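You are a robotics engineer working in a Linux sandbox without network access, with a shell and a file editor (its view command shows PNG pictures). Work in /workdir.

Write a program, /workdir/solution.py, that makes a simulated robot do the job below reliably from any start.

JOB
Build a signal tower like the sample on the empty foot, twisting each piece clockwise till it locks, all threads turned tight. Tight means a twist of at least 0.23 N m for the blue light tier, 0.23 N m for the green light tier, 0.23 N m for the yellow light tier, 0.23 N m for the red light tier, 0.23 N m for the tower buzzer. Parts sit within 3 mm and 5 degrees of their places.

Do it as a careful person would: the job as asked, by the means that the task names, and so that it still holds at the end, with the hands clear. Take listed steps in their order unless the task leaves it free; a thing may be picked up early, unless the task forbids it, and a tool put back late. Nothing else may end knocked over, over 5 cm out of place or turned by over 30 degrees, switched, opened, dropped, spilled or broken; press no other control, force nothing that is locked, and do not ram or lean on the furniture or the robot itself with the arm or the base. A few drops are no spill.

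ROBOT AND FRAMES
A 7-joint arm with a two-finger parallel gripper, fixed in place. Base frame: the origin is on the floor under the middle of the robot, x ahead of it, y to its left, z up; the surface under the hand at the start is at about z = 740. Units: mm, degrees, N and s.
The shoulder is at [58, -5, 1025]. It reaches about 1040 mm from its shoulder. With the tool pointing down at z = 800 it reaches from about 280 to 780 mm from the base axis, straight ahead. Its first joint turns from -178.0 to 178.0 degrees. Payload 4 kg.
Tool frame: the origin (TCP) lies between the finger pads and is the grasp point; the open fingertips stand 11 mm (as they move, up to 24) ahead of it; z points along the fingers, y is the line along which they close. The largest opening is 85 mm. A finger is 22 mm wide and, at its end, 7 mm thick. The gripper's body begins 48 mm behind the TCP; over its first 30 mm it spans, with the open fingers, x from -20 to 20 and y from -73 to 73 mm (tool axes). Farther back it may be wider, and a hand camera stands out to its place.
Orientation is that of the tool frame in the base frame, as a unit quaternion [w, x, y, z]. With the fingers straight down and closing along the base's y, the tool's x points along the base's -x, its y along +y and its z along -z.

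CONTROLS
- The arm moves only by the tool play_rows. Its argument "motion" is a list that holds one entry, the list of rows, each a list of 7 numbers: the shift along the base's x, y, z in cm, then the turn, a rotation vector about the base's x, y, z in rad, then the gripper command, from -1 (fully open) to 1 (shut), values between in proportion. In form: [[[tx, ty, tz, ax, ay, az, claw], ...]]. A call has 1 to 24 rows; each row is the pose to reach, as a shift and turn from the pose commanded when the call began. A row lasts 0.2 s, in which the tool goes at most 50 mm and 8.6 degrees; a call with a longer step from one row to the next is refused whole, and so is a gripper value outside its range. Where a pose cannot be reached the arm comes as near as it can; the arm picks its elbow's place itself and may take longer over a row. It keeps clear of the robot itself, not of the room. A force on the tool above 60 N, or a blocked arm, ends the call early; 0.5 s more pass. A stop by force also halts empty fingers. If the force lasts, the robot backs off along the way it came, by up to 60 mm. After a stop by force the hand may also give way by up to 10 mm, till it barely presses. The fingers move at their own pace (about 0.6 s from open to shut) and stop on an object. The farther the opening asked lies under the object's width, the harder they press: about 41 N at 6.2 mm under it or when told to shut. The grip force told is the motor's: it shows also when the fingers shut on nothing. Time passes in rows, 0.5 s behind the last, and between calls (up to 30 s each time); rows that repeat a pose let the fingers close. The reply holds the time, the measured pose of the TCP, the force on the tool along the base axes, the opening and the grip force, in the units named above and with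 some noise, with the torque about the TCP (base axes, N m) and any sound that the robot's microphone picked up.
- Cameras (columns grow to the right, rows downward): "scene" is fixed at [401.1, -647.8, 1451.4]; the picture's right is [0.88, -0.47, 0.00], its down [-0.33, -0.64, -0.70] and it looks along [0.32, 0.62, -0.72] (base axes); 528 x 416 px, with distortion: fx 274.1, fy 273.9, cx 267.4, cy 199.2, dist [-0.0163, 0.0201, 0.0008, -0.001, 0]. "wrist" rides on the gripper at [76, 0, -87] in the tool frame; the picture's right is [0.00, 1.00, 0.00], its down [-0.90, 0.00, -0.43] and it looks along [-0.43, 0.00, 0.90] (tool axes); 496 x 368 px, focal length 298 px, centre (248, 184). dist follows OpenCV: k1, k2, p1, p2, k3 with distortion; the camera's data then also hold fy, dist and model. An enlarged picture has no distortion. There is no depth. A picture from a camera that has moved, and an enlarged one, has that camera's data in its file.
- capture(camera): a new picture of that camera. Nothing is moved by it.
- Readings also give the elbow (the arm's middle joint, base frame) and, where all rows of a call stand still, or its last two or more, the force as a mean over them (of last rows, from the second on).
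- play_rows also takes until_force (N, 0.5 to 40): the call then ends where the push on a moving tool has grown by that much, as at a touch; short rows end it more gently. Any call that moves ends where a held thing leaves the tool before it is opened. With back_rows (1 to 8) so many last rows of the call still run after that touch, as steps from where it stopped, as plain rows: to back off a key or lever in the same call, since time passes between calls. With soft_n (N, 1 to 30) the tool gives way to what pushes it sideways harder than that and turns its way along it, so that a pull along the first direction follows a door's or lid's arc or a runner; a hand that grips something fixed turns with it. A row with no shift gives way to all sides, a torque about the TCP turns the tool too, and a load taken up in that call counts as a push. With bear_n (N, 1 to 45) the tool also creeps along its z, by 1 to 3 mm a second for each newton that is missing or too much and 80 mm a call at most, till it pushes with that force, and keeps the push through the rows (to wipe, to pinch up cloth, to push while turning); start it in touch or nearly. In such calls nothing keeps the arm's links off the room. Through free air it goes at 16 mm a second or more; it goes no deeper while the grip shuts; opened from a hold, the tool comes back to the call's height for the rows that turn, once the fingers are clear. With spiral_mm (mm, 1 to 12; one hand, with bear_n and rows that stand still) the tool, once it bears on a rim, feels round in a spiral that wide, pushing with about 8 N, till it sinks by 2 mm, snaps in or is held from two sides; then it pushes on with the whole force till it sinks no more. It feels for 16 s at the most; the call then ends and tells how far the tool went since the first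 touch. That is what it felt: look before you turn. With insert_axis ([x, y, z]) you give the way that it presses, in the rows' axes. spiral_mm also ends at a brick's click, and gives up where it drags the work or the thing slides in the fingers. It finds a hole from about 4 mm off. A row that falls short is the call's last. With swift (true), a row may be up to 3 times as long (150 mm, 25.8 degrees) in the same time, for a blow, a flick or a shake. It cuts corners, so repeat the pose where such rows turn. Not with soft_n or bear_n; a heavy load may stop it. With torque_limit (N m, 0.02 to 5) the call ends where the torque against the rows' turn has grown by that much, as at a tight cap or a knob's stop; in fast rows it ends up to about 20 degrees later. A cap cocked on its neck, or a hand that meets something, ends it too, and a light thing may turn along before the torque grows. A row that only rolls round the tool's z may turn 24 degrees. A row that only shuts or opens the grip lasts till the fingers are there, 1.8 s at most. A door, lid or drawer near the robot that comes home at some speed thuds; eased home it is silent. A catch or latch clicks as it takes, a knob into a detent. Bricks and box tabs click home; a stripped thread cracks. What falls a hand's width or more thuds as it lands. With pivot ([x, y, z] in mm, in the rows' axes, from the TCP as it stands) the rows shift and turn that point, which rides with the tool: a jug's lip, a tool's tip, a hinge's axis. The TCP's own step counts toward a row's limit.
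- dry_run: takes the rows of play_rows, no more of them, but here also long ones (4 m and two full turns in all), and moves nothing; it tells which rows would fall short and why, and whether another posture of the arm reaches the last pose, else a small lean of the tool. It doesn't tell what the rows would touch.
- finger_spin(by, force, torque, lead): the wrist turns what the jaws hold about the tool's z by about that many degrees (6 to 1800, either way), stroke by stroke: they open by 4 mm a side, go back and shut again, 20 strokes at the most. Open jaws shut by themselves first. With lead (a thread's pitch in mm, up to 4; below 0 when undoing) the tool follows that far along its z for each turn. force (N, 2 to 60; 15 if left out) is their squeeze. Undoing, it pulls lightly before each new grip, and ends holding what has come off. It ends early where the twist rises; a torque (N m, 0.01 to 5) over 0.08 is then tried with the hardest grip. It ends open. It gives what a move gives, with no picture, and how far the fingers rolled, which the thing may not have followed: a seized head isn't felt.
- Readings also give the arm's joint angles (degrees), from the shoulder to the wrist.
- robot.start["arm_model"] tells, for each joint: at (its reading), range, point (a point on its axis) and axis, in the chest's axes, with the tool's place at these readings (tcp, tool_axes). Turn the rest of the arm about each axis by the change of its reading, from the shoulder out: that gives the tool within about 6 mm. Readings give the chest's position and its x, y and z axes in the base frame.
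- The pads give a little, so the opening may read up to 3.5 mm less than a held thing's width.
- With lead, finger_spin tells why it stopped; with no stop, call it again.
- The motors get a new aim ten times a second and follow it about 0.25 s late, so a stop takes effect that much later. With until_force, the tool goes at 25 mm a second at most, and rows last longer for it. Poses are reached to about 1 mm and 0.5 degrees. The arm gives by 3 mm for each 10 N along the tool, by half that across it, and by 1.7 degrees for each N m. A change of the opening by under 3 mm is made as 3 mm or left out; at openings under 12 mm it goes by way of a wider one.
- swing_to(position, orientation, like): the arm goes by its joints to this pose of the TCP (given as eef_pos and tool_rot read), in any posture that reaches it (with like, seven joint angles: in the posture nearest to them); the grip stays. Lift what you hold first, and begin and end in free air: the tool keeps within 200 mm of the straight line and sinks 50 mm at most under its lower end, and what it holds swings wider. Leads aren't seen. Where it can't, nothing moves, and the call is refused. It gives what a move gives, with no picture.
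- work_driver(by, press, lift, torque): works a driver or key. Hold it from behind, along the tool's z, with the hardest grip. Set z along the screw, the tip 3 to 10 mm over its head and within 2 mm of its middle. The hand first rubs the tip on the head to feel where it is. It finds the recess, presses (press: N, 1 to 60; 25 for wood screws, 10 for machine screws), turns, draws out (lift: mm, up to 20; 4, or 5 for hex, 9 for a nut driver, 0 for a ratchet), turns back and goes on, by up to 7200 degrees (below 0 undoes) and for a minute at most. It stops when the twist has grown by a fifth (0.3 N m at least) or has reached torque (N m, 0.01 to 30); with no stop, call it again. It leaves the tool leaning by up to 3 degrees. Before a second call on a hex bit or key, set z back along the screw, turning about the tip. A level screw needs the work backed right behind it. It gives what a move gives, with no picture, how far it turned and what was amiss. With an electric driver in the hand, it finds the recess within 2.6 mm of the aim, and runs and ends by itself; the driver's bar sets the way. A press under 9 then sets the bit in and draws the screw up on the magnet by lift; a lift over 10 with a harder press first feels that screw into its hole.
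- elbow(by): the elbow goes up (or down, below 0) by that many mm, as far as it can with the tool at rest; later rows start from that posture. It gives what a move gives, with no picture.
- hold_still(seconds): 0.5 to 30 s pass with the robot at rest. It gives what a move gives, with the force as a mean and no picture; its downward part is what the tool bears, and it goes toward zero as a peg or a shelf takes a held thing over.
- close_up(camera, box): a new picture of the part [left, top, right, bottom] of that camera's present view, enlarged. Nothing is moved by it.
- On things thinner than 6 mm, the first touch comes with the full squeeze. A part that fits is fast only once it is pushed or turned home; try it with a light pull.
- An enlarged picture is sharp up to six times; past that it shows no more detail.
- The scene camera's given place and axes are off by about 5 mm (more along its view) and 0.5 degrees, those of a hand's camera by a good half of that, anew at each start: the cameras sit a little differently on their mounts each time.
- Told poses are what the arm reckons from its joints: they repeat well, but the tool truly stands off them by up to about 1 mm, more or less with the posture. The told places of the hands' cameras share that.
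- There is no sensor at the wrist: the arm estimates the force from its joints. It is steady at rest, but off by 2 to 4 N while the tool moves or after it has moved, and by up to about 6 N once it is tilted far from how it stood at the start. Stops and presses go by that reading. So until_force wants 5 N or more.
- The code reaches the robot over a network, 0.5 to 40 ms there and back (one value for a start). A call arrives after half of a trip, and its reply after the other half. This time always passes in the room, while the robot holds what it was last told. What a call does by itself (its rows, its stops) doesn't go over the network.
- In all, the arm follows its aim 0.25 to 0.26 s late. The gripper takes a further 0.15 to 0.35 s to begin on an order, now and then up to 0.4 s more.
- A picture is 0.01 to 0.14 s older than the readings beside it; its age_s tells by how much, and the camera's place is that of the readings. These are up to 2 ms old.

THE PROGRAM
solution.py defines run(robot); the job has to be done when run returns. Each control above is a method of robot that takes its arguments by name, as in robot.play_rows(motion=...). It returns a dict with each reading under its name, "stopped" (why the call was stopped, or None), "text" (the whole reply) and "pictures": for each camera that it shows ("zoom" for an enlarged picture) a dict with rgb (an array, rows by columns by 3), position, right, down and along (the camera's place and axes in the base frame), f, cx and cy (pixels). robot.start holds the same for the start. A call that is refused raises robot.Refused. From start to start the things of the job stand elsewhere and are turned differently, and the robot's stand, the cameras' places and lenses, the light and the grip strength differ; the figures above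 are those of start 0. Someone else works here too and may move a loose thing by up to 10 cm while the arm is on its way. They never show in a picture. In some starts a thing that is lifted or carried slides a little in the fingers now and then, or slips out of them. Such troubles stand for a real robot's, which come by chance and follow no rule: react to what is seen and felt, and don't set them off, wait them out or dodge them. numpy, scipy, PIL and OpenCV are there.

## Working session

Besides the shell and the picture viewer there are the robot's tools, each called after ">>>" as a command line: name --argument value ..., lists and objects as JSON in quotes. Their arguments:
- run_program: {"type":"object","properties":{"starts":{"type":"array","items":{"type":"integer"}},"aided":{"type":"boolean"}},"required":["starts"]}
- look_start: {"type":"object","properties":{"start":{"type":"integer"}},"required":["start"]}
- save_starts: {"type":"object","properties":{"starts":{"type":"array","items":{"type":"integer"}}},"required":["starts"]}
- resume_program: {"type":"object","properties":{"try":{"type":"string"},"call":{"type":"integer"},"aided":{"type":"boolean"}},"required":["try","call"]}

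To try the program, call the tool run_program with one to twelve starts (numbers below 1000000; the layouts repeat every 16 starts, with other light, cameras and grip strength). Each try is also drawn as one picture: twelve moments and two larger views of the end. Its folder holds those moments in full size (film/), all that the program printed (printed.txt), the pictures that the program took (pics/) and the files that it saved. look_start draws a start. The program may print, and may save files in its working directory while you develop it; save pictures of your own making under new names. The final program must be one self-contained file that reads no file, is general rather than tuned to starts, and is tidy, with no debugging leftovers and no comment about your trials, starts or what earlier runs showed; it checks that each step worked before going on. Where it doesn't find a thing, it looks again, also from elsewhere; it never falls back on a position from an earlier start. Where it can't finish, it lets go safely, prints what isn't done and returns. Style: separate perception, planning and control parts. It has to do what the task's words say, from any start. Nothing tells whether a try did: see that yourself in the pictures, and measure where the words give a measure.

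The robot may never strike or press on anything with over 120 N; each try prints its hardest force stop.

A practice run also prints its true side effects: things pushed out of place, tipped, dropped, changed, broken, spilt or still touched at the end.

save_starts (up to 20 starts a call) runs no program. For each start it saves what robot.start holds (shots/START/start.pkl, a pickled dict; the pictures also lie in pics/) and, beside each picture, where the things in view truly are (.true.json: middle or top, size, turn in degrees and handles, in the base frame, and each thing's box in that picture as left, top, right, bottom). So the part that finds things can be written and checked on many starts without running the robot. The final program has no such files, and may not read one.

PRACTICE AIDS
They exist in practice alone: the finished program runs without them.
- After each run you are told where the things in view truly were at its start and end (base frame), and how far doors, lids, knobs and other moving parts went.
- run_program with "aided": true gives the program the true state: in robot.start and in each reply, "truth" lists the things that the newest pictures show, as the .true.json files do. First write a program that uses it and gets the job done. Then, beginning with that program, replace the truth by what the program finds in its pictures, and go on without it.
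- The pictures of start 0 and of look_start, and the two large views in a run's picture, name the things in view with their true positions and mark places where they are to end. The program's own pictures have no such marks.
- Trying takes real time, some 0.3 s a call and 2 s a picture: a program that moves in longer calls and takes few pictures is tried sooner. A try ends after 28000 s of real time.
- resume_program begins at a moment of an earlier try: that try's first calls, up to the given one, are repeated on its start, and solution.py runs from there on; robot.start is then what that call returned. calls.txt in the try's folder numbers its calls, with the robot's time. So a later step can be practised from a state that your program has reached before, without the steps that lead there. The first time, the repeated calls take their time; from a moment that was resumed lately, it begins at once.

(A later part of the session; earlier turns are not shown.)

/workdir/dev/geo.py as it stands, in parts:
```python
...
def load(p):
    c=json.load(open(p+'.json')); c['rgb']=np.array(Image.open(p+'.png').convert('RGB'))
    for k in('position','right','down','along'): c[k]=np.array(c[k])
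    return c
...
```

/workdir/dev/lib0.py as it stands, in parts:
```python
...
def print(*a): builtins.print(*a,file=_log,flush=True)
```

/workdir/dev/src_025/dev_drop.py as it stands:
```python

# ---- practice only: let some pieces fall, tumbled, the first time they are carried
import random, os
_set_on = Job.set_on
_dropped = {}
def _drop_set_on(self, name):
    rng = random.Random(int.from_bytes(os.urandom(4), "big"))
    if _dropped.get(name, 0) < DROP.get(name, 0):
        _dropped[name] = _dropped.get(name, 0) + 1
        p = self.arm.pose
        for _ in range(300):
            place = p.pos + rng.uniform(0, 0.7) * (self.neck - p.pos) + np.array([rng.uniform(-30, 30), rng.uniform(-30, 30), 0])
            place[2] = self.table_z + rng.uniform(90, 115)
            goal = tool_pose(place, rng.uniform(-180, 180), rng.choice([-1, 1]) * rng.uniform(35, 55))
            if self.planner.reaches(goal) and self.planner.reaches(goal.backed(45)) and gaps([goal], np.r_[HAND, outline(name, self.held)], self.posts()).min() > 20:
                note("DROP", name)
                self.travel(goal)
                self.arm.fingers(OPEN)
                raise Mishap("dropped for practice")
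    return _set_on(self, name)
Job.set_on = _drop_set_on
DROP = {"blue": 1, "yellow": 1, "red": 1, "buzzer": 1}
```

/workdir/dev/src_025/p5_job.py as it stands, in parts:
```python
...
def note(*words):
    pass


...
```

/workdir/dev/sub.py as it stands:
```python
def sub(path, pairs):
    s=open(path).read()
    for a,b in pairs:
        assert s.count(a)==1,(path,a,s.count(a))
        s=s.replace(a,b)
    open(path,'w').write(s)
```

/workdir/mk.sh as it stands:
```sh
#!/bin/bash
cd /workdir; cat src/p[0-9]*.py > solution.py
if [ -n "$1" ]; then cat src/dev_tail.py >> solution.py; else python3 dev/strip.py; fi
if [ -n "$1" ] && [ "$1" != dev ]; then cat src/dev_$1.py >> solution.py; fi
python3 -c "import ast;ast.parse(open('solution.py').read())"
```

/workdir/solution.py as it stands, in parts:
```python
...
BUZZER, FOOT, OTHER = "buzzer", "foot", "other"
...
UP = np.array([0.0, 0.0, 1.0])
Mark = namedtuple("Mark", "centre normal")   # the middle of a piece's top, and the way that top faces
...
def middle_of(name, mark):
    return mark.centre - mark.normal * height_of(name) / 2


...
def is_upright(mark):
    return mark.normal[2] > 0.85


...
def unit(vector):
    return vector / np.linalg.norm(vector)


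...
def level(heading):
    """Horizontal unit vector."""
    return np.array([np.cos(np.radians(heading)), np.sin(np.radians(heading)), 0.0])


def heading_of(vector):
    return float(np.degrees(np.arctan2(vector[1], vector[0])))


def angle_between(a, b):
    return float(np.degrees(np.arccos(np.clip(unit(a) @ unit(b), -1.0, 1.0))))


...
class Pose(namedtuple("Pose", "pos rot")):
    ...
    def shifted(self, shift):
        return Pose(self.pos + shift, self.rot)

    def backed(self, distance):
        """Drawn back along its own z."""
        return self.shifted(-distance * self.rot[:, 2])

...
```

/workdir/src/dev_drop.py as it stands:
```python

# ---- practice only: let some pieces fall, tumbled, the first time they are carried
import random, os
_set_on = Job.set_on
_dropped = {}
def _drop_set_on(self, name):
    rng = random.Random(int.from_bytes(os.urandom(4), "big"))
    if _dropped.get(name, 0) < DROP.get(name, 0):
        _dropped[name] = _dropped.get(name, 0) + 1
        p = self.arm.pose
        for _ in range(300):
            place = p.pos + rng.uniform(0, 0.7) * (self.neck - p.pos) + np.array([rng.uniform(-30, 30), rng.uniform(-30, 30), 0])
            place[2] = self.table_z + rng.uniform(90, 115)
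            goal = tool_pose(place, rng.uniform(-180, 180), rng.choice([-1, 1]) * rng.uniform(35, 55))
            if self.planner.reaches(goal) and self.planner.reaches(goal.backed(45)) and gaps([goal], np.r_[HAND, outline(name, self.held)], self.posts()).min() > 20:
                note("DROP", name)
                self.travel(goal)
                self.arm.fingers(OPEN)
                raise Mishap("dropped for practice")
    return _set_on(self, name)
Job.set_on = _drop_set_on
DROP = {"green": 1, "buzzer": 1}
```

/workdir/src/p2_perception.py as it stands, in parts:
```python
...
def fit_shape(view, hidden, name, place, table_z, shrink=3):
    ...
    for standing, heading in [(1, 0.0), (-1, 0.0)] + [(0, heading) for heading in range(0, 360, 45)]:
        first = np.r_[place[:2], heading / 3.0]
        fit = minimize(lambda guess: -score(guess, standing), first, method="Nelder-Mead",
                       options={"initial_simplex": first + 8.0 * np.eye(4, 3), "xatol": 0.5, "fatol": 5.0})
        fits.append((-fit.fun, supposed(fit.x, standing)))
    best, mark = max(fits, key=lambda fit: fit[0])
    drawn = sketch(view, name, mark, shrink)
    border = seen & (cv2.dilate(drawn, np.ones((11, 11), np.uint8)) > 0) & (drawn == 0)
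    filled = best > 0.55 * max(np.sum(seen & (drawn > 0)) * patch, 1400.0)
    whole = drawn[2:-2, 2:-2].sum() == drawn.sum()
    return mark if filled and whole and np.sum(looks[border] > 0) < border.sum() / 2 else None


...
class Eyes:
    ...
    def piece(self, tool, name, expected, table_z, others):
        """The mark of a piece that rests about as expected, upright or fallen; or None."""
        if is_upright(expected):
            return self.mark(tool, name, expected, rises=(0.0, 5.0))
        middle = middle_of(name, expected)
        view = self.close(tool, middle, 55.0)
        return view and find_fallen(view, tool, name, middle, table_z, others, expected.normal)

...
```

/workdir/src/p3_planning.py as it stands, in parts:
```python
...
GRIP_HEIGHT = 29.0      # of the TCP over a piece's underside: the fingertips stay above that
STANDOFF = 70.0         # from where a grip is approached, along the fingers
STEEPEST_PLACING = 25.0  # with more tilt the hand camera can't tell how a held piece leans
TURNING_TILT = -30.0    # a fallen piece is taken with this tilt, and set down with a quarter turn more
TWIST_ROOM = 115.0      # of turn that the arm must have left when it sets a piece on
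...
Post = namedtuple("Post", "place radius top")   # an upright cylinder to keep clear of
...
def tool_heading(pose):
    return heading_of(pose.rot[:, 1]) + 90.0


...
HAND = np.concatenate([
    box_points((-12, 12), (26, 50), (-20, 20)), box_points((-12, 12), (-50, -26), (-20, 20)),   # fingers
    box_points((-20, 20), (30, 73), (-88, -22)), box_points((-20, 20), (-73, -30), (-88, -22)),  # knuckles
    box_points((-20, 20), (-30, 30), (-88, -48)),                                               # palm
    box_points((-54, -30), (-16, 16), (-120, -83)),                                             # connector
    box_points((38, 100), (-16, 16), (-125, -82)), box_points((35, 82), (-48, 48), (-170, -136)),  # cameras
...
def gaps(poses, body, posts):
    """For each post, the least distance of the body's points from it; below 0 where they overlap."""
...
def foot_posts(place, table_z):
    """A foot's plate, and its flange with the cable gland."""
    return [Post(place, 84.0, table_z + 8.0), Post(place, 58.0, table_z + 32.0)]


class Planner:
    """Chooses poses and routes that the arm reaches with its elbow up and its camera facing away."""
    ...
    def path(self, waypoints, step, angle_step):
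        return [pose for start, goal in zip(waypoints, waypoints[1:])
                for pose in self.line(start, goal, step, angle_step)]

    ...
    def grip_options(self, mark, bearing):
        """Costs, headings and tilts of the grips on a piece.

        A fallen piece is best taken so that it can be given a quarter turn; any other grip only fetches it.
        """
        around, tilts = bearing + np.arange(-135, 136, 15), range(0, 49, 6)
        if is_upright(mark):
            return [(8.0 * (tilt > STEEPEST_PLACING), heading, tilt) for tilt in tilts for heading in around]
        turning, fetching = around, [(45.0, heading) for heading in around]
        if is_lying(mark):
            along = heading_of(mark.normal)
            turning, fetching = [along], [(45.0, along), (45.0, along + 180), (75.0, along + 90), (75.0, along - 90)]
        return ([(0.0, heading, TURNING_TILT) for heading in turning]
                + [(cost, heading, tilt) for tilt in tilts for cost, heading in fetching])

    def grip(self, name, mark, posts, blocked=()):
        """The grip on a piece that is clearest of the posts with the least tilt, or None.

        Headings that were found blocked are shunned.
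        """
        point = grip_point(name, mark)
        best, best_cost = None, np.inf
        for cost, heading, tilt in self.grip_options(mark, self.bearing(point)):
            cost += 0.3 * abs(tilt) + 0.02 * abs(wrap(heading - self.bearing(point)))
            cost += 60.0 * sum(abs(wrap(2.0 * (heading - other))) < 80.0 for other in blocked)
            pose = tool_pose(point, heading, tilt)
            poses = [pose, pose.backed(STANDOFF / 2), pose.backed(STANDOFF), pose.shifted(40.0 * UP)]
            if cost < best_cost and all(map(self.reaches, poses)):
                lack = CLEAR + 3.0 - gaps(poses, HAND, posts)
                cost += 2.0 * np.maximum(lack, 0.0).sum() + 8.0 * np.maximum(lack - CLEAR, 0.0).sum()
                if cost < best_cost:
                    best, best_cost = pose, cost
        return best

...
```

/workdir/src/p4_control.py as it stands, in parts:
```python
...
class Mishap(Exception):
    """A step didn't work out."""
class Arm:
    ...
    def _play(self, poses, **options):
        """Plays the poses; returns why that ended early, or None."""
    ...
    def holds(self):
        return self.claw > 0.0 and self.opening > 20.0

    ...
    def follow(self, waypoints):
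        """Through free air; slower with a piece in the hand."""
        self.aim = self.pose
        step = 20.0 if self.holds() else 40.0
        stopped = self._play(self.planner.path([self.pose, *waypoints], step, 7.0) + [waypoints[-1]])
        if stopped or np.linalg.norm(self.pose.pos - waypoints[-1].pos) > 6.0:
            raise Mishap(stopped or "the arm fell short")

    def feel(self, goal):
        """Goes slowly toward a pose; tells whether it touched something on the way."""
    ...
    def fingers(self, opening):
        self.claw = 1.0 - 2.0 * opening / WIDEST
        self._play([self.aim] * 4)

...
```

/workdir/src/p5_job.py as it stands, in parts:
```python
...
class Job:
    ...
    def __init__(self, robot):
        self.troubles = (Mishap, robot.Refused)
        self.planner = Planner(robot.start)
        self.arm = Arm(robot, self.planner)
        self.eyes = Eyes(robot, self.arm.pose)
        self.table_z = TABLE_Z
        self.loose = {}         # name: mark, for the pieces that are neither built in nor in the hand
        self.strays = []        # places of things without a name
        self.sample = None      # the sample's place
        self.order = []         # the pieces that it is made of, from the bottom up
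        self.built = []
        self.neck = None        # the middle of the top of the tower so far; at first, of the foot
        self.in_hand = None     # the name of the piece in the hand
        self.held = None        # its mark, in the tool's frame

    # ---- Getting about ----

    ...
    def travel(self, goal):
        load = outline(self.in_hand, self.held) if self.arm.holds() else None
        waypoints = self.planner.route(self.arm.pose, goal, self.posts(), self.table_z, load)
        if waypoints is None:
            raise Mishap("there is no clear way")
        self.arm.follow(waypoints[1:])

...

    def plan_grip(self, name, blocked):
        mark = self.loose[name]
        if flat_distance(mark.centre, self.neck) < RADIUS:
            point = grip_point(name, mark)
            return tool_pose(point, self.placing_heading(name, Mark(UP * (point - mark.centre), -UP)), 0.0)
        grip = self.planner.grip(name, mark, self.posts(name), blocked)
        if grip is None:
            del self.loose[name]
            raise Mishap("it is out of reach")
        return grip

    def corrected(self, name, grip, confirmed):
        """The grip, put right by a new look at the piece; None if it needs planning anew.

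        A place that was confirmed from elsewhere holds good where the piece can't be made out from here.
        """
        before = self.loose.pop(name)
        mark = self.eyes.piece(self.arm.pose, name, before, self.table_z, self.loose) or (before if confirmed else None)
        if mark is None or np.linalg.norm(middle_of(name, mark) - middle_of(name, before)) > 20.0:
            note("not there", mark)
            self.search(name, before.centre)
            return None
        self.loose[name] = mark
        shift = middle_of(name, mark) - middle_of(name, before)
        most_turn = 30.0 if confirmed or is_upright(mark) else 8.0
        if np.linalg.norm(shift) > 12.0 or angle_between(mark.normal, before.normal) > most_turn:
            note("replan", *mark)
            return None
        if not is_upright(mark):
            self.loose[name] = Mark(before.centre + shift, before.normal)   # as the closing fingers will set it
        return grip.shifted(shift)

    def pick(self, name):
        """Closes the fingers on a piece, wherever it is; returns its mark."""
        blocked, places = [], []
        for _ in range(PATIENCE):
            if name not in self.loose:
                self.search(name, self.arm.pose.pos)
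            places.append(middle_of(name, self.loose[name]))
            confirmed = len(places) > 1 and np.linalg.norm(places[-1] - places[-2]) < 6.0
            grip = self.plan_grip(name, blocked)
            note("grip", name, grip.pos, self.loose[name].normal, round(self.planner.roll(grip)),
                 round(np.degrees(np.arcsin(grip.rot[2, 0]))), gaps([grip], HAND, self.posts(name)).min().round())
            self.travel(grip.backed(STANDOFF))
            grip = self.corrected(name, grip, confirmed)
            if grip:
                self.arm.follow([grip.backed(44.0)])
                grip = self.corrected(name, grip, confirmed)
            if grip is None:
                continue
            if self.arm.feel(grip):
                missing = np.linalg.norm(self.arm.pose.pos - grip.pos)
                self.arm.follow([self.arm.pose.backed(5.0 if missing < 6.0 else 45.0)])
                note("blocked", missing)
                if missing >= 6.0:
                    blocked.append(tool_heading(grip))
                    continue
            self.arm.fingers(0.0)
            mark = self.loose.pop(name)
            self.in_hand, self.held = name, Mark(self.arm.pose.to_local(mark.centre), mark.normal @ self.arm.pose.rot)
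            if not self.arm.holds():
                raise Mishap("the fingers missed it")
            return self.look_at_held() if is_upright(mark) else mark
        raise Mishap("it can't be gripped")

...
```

```bash
cd /workdir && python3 - <<'EOF'
import sys; sys.path.insert(0,'dev')
from sub import sub
sub('src/p2_perception.py', [
('''    filled = best > 0.55 * max(np.sum(seen & (drawn > 0)) * patch, 1400.0)
''','''    share = 0.55 if name == BUZZER else 0.42   # a tier's colour vouches for it, even when it rests askew
    filled = best > share * max(np.sum(seen & (drawn > 0)) * patch, 1400.0)
'''),
])
sub('src/p3_planning.py', [
('''            turning, fetching = [along], [(45.0, along), (45.0, along + 180), (75.0, along + 90), (75.0, along - 90)]
''','''            turning, fetching = [along], [(45.0, along), (45.0, along + 180), (75.0, along + 90), (75.0, along - 90)]
            fetching += [(150.0, heading) for heading in around]
'''),
('''        """The grip on a piece that is clearest of the posts with the least tilt, or None.

        Headings that were found blocked are shunned.
        """
''','''        """The grip on a piece that is clearest of the posts with the least tilt, or None.

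        The way in has to be free, but for the last stretch, which is felt. Blocked headings are shunned.
        """
'''),
('''            poses = [pose, pose.backed(STANDOFF / 2), pose.backed(STANDOFF), pose.shifted(40.0 * UP)]
            if cost < best_cost and all(map(self.reaches, poses)):
''','''            way_in = [pose.backed(STANDOFF), pose.backed(LAST_STRETCH), pose.shifted(40.0 * UP)]
            poses = [*way_in, pose.backed(LAST_STRETCH / 2), pose]
            if cost < best_cost and all(map(self.reaches, poses)) and np.all(gaps(way_in, HAND, posts) > 0.0):
'''),
('''STANDOFF = 70.0         # from where a grip is approached, along the fingers
''','''STANDOFF = 70.0         # from where a grip is approached, along the fingers
LAST_STRETCH = 44.0     # of that approach
'''),
])
sub('src/p4_control.py', [
('''        """Through free air; slower with a piece in the hand."""
        self.aim = self.pose
        step = 20.0 if self.holds() else 40.0
        stopped = self._play(self.planner.path([self.pose, *waypoints], step, 7.0) + [waypoints[-1]])
        if stopped or np.linalg.norm(self.pose.pos - waypoints[-1].pos) > 6.0:
            raise Mishap(stopped or "the arm fell short")
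''','''        """Through free air; slower with a piece in the hand. If it falls short, it backs off the way it came."""
        self.aim = start = self.pose
        poses = self.planner.path([start, *waypoints], 20.0 if self.holds() else 40.0, 7.0)
        stopped = self._play(poses + poses[-1:])
        if stopped:
            raise Mishap(stopped)
        if np.linalg.norm(self.pose.pos - poses[-1].pos) > 6.0:
            self._play([start, *poses][-2:-5:-1])
            raise Mishap("the arm fell short")
'''),
])
sub('src/p5_job.py', [
('''        self.held = None        # its mark, in the tool's frame
''','''        self.held = None        # its mark, in the tool's frame
        self.blocked = []       # headings from which the hand didn't get to the piece that it is after
'''),
('''    def plan_grip(self, name, blocked):''','''    def plan_grip(self, name):'''),
('''self.posts(name), blocked)''','''self.posts(name), self.blocked)'''),
('''    def corrected(self, name, grip, confirmed):
        """The grip, put right by a new look at the piece; None if it needs planning anew.

        A place that was confirmed from elsewhere holds good where the piece can't be made out from here.
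        """
        before = self.loose.pop(name)
        mark = self.eyes.piece(self.arm.pose, name, before, self.table_z, self.loose) or (before if confirmed else None)
''','''    def corrected(self, name, grip, repeats):
        """The grip, put right by a new look at the piece; None if it needs planning anew.

        A place that was found repeatedly holds good where the piece can't be made out from here, or rests askew.
        """
        before = self.loose.pop(name)
        mark = self.eyes.piece(self.arm.pose, name, before, self.table_z, self.loose) or (before if repeats else None)
'''),
('''        most_turn = 30.0 if confirmed or is_upright(mark) else 8.0
        if np.linalg.norm(shift) > 12.0 or angle_between(mark.normal, before.normal) > most_turn:
''','''        most_turn = 30.0 if repeats or is_upright(mark) else 8.0
        if np.linalg.norm(shift) > 12.0 or angle_between(mark.normal, before.normal) > most_turn:
            if repeats > 1:
                self.loose[name] = before
                return grip
'''),
('''    def pick(self, name):
        """Closes the fingers on a piece, wherever it is; returns its mark."""
        blocked, places = [], []
''','''    def approach(self, name, grip, repeats):
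        """Brings the open fingers round a piece, looking twice on the way; tells whether they are there."""
        self.blocked.append(tool_heading(grip))
        self.travel(grip.backed(STANDOFF))
        self.blocked.pop()
        grip = self.corrected(name, grip, repeats)
        if grip:
            self.arm.follow([grip.backed(LAST_STRETCH)])
            grip = self.corrected(name, grip, repeats)
        if grip and self.arm.feel(grip):
            nearly = np.linalg.norm(self.arm.pose.pos - grip.pos) < 6.0
            self.arm.follow([self.arm.pose.backed(5.0 if nearly else LAST_STRETCH)])
            note("blocked", nearly)
            self.blocked.append(tool_heading(grip))
            return nearly
        return grip is not None

    def pick(self, name):
        """Closes the fingers on a piece, wherever it is; returns its mark."""
        places = []
'''),
('''            places.append(middle_of(name, self.loose[name]))
            confirmed = len(places) > 1 and np.linalg.norm(places[-1] - places[-2]) < 6.0
            grip = self.plan_grip(name, blocked)
''','''            places.append(middle_of(name, self.loose[name]))
            repeats = sum(np.linalg.norm(places[-1] - place) < 6.0 for place in places[:-1])
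            grip = self.plan_grip(name)
'''),
('''            self.travel(grip.backed(STANDOFF))
            grip = self.corrected(name, grip, confirmed)
            if grip:
                self.arm.follow([grip.backed(44.0)])
                grip = self.corrected(name, grip, confirmed)
            if grip is None:
                continue
            if self.arm.feel(grip):
                missing = np.linalg.norm(self.arm.pose.pos - grip.pos)
                self.arm.follow([self.arm.pose.backed(5.0 if missing < 6.0 else 45.0)])
                note("blocked", missing)
                if missing >= 6.0:
                    blocked.append(tool_heading(grip))
                    continue
            self.arm.fingers(0.0)
''','''            if not self.approach(name, grip, repeats):
                continue
            self.blocked.clear()
            self.arm.fingers(0.0)
'''),
])
EOF
./mk.sh && awk 'length>120{print FNR": "length}' solution.py; sed -n '/def corrected/,/def release/p' solution.py; cat > /tmp/t.py <<'EOF'
exec(open('/workdir/dev/load.py').read())
import pickle,glob,time
start=pickle.load(open('/workdir/shots/0/start.pkl','rb'))
P=Planner(start); tz=740.5
mark=Mark(np.array([878.,-126.5,765.5]),unit(np.array([-0.88,-0.47,0])))
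neck=np.array([648.,-80,828]); sample=np.array([890.2,-202.1,784])
posts=[Post(neck,27,828),*foot_posts(neck,tz),Post(sample,37,971),*foot_posts(sample,tz),Post(np.array([779,83,0.]),25,784),Post(np.array([882,-285,0.]),30,784),Post(np.array([963.9,-69.6,0.]),30,784)]
t=time.time(); g=P.grip('green',mark,posts); print(time.time()-t, g and (tool_heading(g),np.degrees(np.arcsin(g.rot[2,0])),gaps([g],HAND,posts),gaps([g.backed(44),g.backed(70)],HAND,posts)))
EOF
python3 /tmp/t.py
```

```text
    def corrected(self, name, grip, repeats):
        """The grip, put right by a new look at the piece; None if it needs planning anew.

        A place that was found repeatedly holds good where the piece can't be made out from here, or rests askew.
        """
        before = self.loose.pop(name)
        mark = self.eyes.piece(self.arm.pose, name, before, self.table_z, self.loose) or (before if repeats else None)
        if mark is None or np.linalg.norm(middle_of(name, mark) - middle_of(name, before)) > 20.0:
            self.search(name, before.centre)
            return None
        self.loose[name] = mark
        shift = middle_of(name, mark) - middle_of(name, before)
        most_turn = 30.0 if repeats or is_upright(mark) else 8.0
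        if np.linalg.norm(shift) > 12.0 or angle_between(mark.normal, before.normal) > most_turn:
            if repeats > 1:
                self.loose[name] = before
                return grip
            return None
        if not is_upright(mark):
            self.loose[name] = Mark(before.centre + shift, before.normal)   # as the closing fingers will set it
        return grip.shifted(shift)

    def approach(self, name, grip, repeats):
        """Brings the open fingers round a piece, looking twice on the way; tells whether they are there."""
        self.blocked.append(tool_heading(grip))
        self.travel(grip.backed(STANDOFF))
        self.blocked.pop()
        grip = self.corrected(name, grip, repeats)
        if grip:
            self.arm.follow([grip.backed(LAST_STRETCH)])
            grip = self.corrected(name, grip, repeats)
        if grip and self.arm.feel(grip):
            nearly = np.linalg.norm(self.arm.pose.pos - grip.pos) < 6.0
            self.arm.follow([self.arm.pose.backed(5.0 if nearly else LAST_STRETCH)])
            self.blocked.append(tool_heading(grip))
            return nearly
        return grip is not None

    def pick(self, name):
        """Closes the fingers on a piece, wherever it is; returns its mark."""
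        places = []
        for _ in range(PATIENCE):
            if name not in self.loose:
                self.search(name, self.arm.pose.pos)
            places.append(middle_of(name, self.loose[name]))
            repeats = sum(np.linalg.norm(places[-1] - place) < 6.0 for place in places[:-1])
            grip = self.plan_grip(name)
            if not self.approach(name, grip, repeats):
                continue
            self.blocked.clear()
            self.arm.fingers(0.0)
            mark = self.loose.pop(name)
            self.in_hand, self.held = name, Mark(self.arm.pose.to_local(mark.centre), mark.normal @ self.arm.pose.rot)
            if not self.arm.holds():
                raise Mishap("the fingers missed it")
            return self.look_at_held() if is_upright(mark) else mark
        raise Mishap("it can't be gripped")

    def release(self):
0.025423049926757812 (-53.0080197966486, np.float64(48.00000000000001), array([50. , 50. , 50. ,  5.1, -1.3, -7.9, 50. , 50. , -1.4]), array([50. , 50. , 50. , 37.7, 28.9, 27.6, 50. , 50. , 10.2]))
```

```bash
cd /workdir && python3 - <<'EOF'
import sys; sys.path.insert(0,'dev')
from sub import sub
sub('src/p5_job.py', [
('''        self.blocked.append(tool_heading(grip))
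        self.travel(grip.backed(STANDOFF))
        self.blocked.pop()
''','''        try:
            self.travel(grip.backed(STANDOFF))
        except Mishap:
            self.blocked.append(tool_heading(grip))
            raise
'''),
])
s=open('src/dev_drop.py').read()
s=s.replace('''            place[2] = self.table_z + rng.uniform(90, 115)
''','''            if name == "green":
                place = self.sample + rng.uniform(100, 150) * level(heading_of(self.neck - self.sample) + rng.uniform(-70, 70))
            else:
                place = self.neck + rng.uniform(70, 110) * level(rng.uniform(-180, 180))
            place[2] = self.table_z + rng.uniform(85, 100)
''').replace('range(300)','range(3000)').replace('DROP = {"green": 1, "buzzer": 1}','DROP = {"green": 1, "red": 1, "buzzer": 1}')
open('src/dev_near.py','w').write(s)
EOF
./mk.sh near; tail -5 solution.py
```

```text
                self.arm.fingers(OPEN)
                raise Mishap("dropped for practice")
    return _set_on(self, name)
Job.set_on = _drop_set_on
DROP = {"green": 1, "red": 1, "buzzer": 1}
```

>>> run_program --starts '[207,217,210,224,225,227,228,229,230,231]' --aided true

```text
start 207: the program ran to its end; ended at 478 s after 341 calls; force stops 0; side effects: none; picture: runs/031_start207/film.png
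truly, at the start (base frame, mm): blue light tier middle [719.0, -286.0, 762.0], turned 48.0 degrees; green light tier middle [877.0, -54.0, 762.0], turned -49.0 degrees; yellow light tier middle [498.0, -67.0, 762.0], turned -13.0 degrees; red light tier middle [781.0, 83.0, 762.0], turned -118.0 degrees; tower buzzer middle [487.0, 195.0, 754.0], turned 109.0 degrees
truly, at the end (base frame, mm): blue light tier middle [648.0, -80.0, 806.0], turned 34.0 degrees; green light tier middle [648.0, -80.0, 844.0], turned -77.0 degrees; yellow light tier middle [648.0, -80.0, 883.0], turned -50.0 degrees; red light tier middle [648.0, -80.0, 921.0], turned -77.0 degrees; tower buzzer middle [648.0, -80.0, 951.0], turned 11.0 degrees
Setback with the green piece: dropped for practice.
Setback with the red piece: dropped for practice.
Setback with the buzzer piece: dropped for practice.
Setback with the buzzer piece: stopped in row 4: the held thing left the tool; the commanded pose is now the measured one.
Setback with the buzzer piece: stopped in row 13: the held thing left the tool; the commanded pose is now the measured one.
The tower is built and tight: blue, green, yellow, red, buzzer

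start 217: the program ran to its end; ended at 398 s after 334 calls; force stops 0; side effects: none; picture: runs/031_start217/film.png
truly, at the start (base frame, mm): blue light tier middle [765.0, 23.0, 762.0], turned 109.0 degrees; green light tier middle [475.0, 302.0, 762.0], turned 95.0 degrees; yellow light tier middle [742.0, 242.0, 762.0], turned -22.0 degrees; red light tier middle [562.0, 300.0, 762.0], turned 103.0 degrees; tower buzzer middle [608.0, 404.0, 754.0], turned 9.0 degrees; white light tier middle [628.0, -80.0, 762.0], turned -90.0 degrees
truly, at the end (base frame, mm): blue light tier middle [648.0, 170.0, 806.0], turned 93.0 degrees; green light tier middle [648.0, 170.0, 844.0], turned 120.0 degrees; yellow light tier middle [648.0, 170.0, 883.0], turned -57.0 degrees; red light tier middle [648.0, 170.0, 921.0], turned -98.0 degrees; tower buzzer middle [648.0, 170.0, 951.0], turned -143.0 degrees; white light tier middle [628.0, -80.0, 762.0], turned -90.0 degrees
Setback with the green piece: dropped for practice.
Setback with the red piece: dropped for practice.
Setback with the buzzer piece: dropped for practice.
The tower is built and tight: blue, green, yellow, red, buzzer

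start 210: the program ran to its end; ended at 555 s after 367 calls; force stops 0; side effects: none; picture: runs/031_start210/film.png
truly, at the start (base frame, mm): blue light tier middle [437.0, 5.0, 762.0], turned -180.0 degrees; green light tier middle [745.0, -15.0, 762.0], turned -12.0 degrees; yellow light tier middle [616.0, -87.0, 762.0], turned -119.0 degrees; red light tier middle [540.0, 112.0, 762.0], turned 63.0 degrees; tower buzzer middle [632.0, 344.0, 754.0], turned -122.0 degrees; white light tier middle [628.0, -180.0, 762.0], turned -90.0 degrees
truly, at the end (base frame, mm): blue light tier middle [648.0, 70.0, 806.0], turned 152.0 degrees; green light tier middle [648.0, 70.0, 844.0], turned 85.0 degrees; yellow light tier middle [648.0, 70.0, 883.0], turned -108.0 degrees; red light tier middle [648.0, 70.0, 921.0], turned -158.0 degrees; tower buzzer middle [648.0, 70.0, 951.0], turned 51.0 degrees; white light tier middle [628.0, -180.0, 762.0], turned -90.0 degrees
Setback with the green piece: dropped for practice.
Setback with the red piece: dropped for practice.
Setback with the buzzer piece: dropped for practice.
The tower is built and tight: blue, green, yellow, red, buzzer

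start 224: the program ran to its end; ended at 489 s after 358 calls; force stops 0; side effects: none; picture: runs/031_start224/film.png
truly, at the start (base frame, mm): blue light tier middle [566.0, -130.0, 762.0], turned 157.0 degrees; green light tier middle [608.0, 119.0, 762.0], turned 22.0 degrees; yellow light tier middle [666.0, -373.0, 762.0], turned 163.0 degrees; red light tier middle [716.0, 67.0, 762.0], turned 69.0 degrees; tower buzzer middle [784.0, -12.0, 754.0], turned -173.0 degrees; white light tier middle [628.0, -280.0, 762.0], turned -90.0 degrees
truly, at the end (base frame, mm): blue light tier middle [648.0, -30.0, 806.0], turned 88.0 degrees; green light tier middle [648.0, -30.0, 844.0], turned 162.0 degrees; yellow light tier middle [648.0, -30.0, 883.0], turned 157.0 degrees; red light tier middle [648.0, -30.0, 921.0], turned 86.0 degrees; tower buzzer middle [648.0, -30.0, 951.0], turned -27.0 degrees; white light tier middle [628.0, -280.0, 762.0], turned -90.0 degrees
Setback with the green piece: dropped for practice.
Setback with the red piece: dropped for practice.
Setback with the buzzer piece: dropped for practice.
The tower is built and tight: blue, green, yellow, red, buzzer

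start 225: the program ran to its end; ended at 414 s after 314 calls; force stops 0; side effects: none; picture: runs/031_start225/film.png
truly, at the start (base frame, mm): blue light tier middle [65.0, -631.0, 762.0], turned 92.0 degrees; green light tier middle [168.0, -494.0, 762.0], turned 114.0 degrees; yellow light tier middle [323.0, -639.0, 762.0], turned -140.0 degrees; red light tier middle [222.0, -746.0, 762.0], turned 145.0 degrees; tower buzzer middle [503.0, -532.0, 754.0], turned -157.0 degrees; white light tier middle [-30.0, -578.0, 762.0], turned 180.0 degrees
truly, at the end (base frame, mm): blue light tier middle [220.0, -598.0, 806.0], turned 41.0 degrees; green light tier middle [220.0, -598.0, 844.0], turned -69.0 degrees; yellow light tier middle [220.0, -598.0, 883.0], turned 132.0 degrees; red light tier middle [220.0, -598.0, 921.0], turned 153.0 degrees; tower buzzer middle [220.0, -598.0, 951.0], turned -129.0 degrees; white light tier middle [-30.0, -578.0, 762.0], turned 180.0 degrees
Setback with the green piece: dropped for practice.
Setback with the red piece: dropped for practice.
Setback with the buzzer piece: dropped for practice.
The tower is built and tight: blue, green, yellow, red, buzzer

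start 227: the program ran to its end; ended at 492 s after 341 calls; force stops 0; side effects: none; picture: runs/031_start227/film.png
truly, at the start (base frame, mm): blue light tier middle [690.0, -56.0, 762.0], turned 83.0 degrees; green light tier middle [511.0, -31.0, 762.0], turned 146.0 degrees; yellow light tier middle [584.0, 210.0, 762.0], turned -165.0 degrees; red light tier middle [773.0, -88.0, 762.0], turned 73.0 degrees; tower buzzer middle [776.0, 77.0, 754.0], turned 50.0 degrees
truly, at the end (base frame, mm): blue light tier middle [648.0, 70.0, 806.0], turned 103.0 degrees; green light tier middle [648.0, 70.0, 844.0], turned 112.0 degrees; yellow light tier middle [648.0, 70.0, 883.0], turned 144.0 degrees; red light tier middle [648.0, 70.0, 921.0], turned 127.0 degrees; tower buzzer middle [648.0, 70.0, 951.0], turned 100.0 degrees; white light tier middle [628.0, -180.0, 762.0], turned -90.0 degrees
Setback with the green piece: dropped for practice.
Setback with the green piece: stopped in row 4: the held thing left the tool; the commanded pose is now the measured one.
Setback with the red piece: dropped for practice.
Setback with the buzzer piece: dropped for practice.
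The tower is built and tight: blue, green, yellow, red, buzzer

start 228: the program ran to its end; ended at 465 s after 318 calls; force stops 0; side effects: none; picture: runs/031_start228/film.png
truly, at the start (base frame, mm): blue light tier middle [785.0, 34.0, 762.0], turned 157.0 degrees; green light tier middle [694.0, -182.0, 762.0], turned -52.0 degrees; yellow light tier middle [611.0, -128.0, 762.0], turned -81.0 degrees; red light tier middle [877.0, 159.0, 762.0], turned 47.0 degrees; tower buzzer middle [654.0, 285.0, 754.0], turned 40.0 degrees
truly, at the end (base frame, mm): blue light tier middle [648.0, -30.0, 806.0], turned 115.0 degrees; green light tier middle [648.0, -30.0, 844.0], turned -94.0 degrees; yellow light tier middle [648.0, -30.0, 883.0], turned -1.0 degrees; red light tier middle [648.0, -30.0, 921.0], turned 85.0 degrees; tower buzzer middle [648.0, -30.0, 951.0], turned -18.0 degrees; white light tier middle [628.0, -280.0, 762.0], turned -90.0 degrees
Setback with the green piece: dropped for practice.
Setback with the red piece: dropped for practice.
Setback with the buzzer piece: dropped for practice.
The tower is built and tight: blue, green, yellow, red, buzzer

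start 229: the program ran to its end; ended at 564 s after 375 calls; force stops 0; side effects: none; picture: runs/031_start229/film.png
truly, at the start (base frame, mm): blue light tier middle [684.0, -74.0, 762.0], turned -152.0 degrees; green light tier middle [772.0, 100.0, 762.0], turned 2.0 degrees; yellow light tier middle [487.0, 12.0, 762.0], turned -96.0 degrees; red light tier middle [597.0, 208.0, 762.0], turned -41.0 degrees; tower buzzer middle [570.0, 331.0, 754.0], turned 15.0 degrees
truly, at the end (base frame, mm): blue light tier middle [648.0, 70.0, 806.0], turned -159.0 degrees; green light tier middle [648.0, 70.0, 844.0], turned -159.0 degrees; yellow light tier middle [648.0, 70.0, 883.0], turned -119.0 degrees; red light tier middle [648.0, 70.0, 921.0], turned 96.0 degrees; tower buzzer middle [648.0, 70.0, 951.0], turned 29.0 degrees; white light tier middle [628.0, -180.0, 762.0], turned -90.0 degrees
Setback with the green piece: dropped for practice.
Setback with the red piece: dropped for practice.
Setback with the buzzer piece: dropped for practice.
The tower is built and tight: blue, green, yellow, red, buzzer

start 230: the program ran to its end; ended at 468 s after 328 calls; force stops 0; side effects: none; picture: runs/031_start230/film.png
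truly, at the start (base frame, mm): blue light tier middle [839.0, -224.0, 762.0], turned -69.0 degrees; green light tier middle [684.0, 146.0, 762.0], turned -15.0 degrees; yellow light tier middle [719.0, -143.0, 762.0], turned 124.0 degrees; red light tier middle [607.0, 183.0, 762.0], turned 11.0 degrees; tower buzzer middle [489.0, 244.0, 754.0], turned -25.0 degrees
truly, at the end (base frame, mm): blue light tier middle [698.0, 20.0, 806.0], turned -86.0 degrees; green light tier middle [698.0, 20.0, 844.0], turned 20.0 degrees; yellow light tier middle [698.0, 20.0, 883.0], turned 71.0 degrees; red light tier middle [698.0, 20.0, 921.0], turned -112.0 degrees; tower buzzer middle [698.0, 20.0, 951.0], turned -21.0 degrees
Setback with the green piece: dropped for practice.
Setback with the red piece: dropped for practice.
Setback with the buzzer piece: dropped for practice.
The tower is built and tight: blue, green, yellow, red, buzzer

start 231: the program ran to its end; ended at 417 s after 311 calls; force stops 0; side effects: none; picture: runs/031_start231/film.png
truly, at the start (base frame, mm): blue light tier middle [77.0, -479.0, 762.0], turned -64.0 degrees; green light tier middle [322.0, -682.0, 762.0], turned 34.0 degrees; yellow light tier middle [8.0, -583.0, 762.0], turned -1.0 degrees; red light tier middle [128.0, -753.0, 762.0], turned 149.0 degrees; tower buzzer middle [442.0, -592.0, 754.0], turned 96.0 degrees
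truly, at the end (base frame, mm): blue light tier middle [120.0, -598.0, 806.0], turned -96.0 degrees; green light tier middle [120.0, -598.0, 844.0], turned -64.0 degrees; yellow light tier middle [120.0, -598.0, 883.0], turned 65.0 degrees; red light tier middle [120.0, -598.0, 921.0], turned 163.0 degrees; tower buzzer middle [120.0, -598.0, 951.0], turned 16.0 degrees; white light tier middle [-130.0, -578.0, 762.0], turned 180.0 degrees
Setback with the green piece: dropped for practice.
Setback with the red piece: dropped for practice.
Setback with the buzzer piece: dropped for practice.
The tower is built and tight: blue, green, yellow, red, buzzer
```

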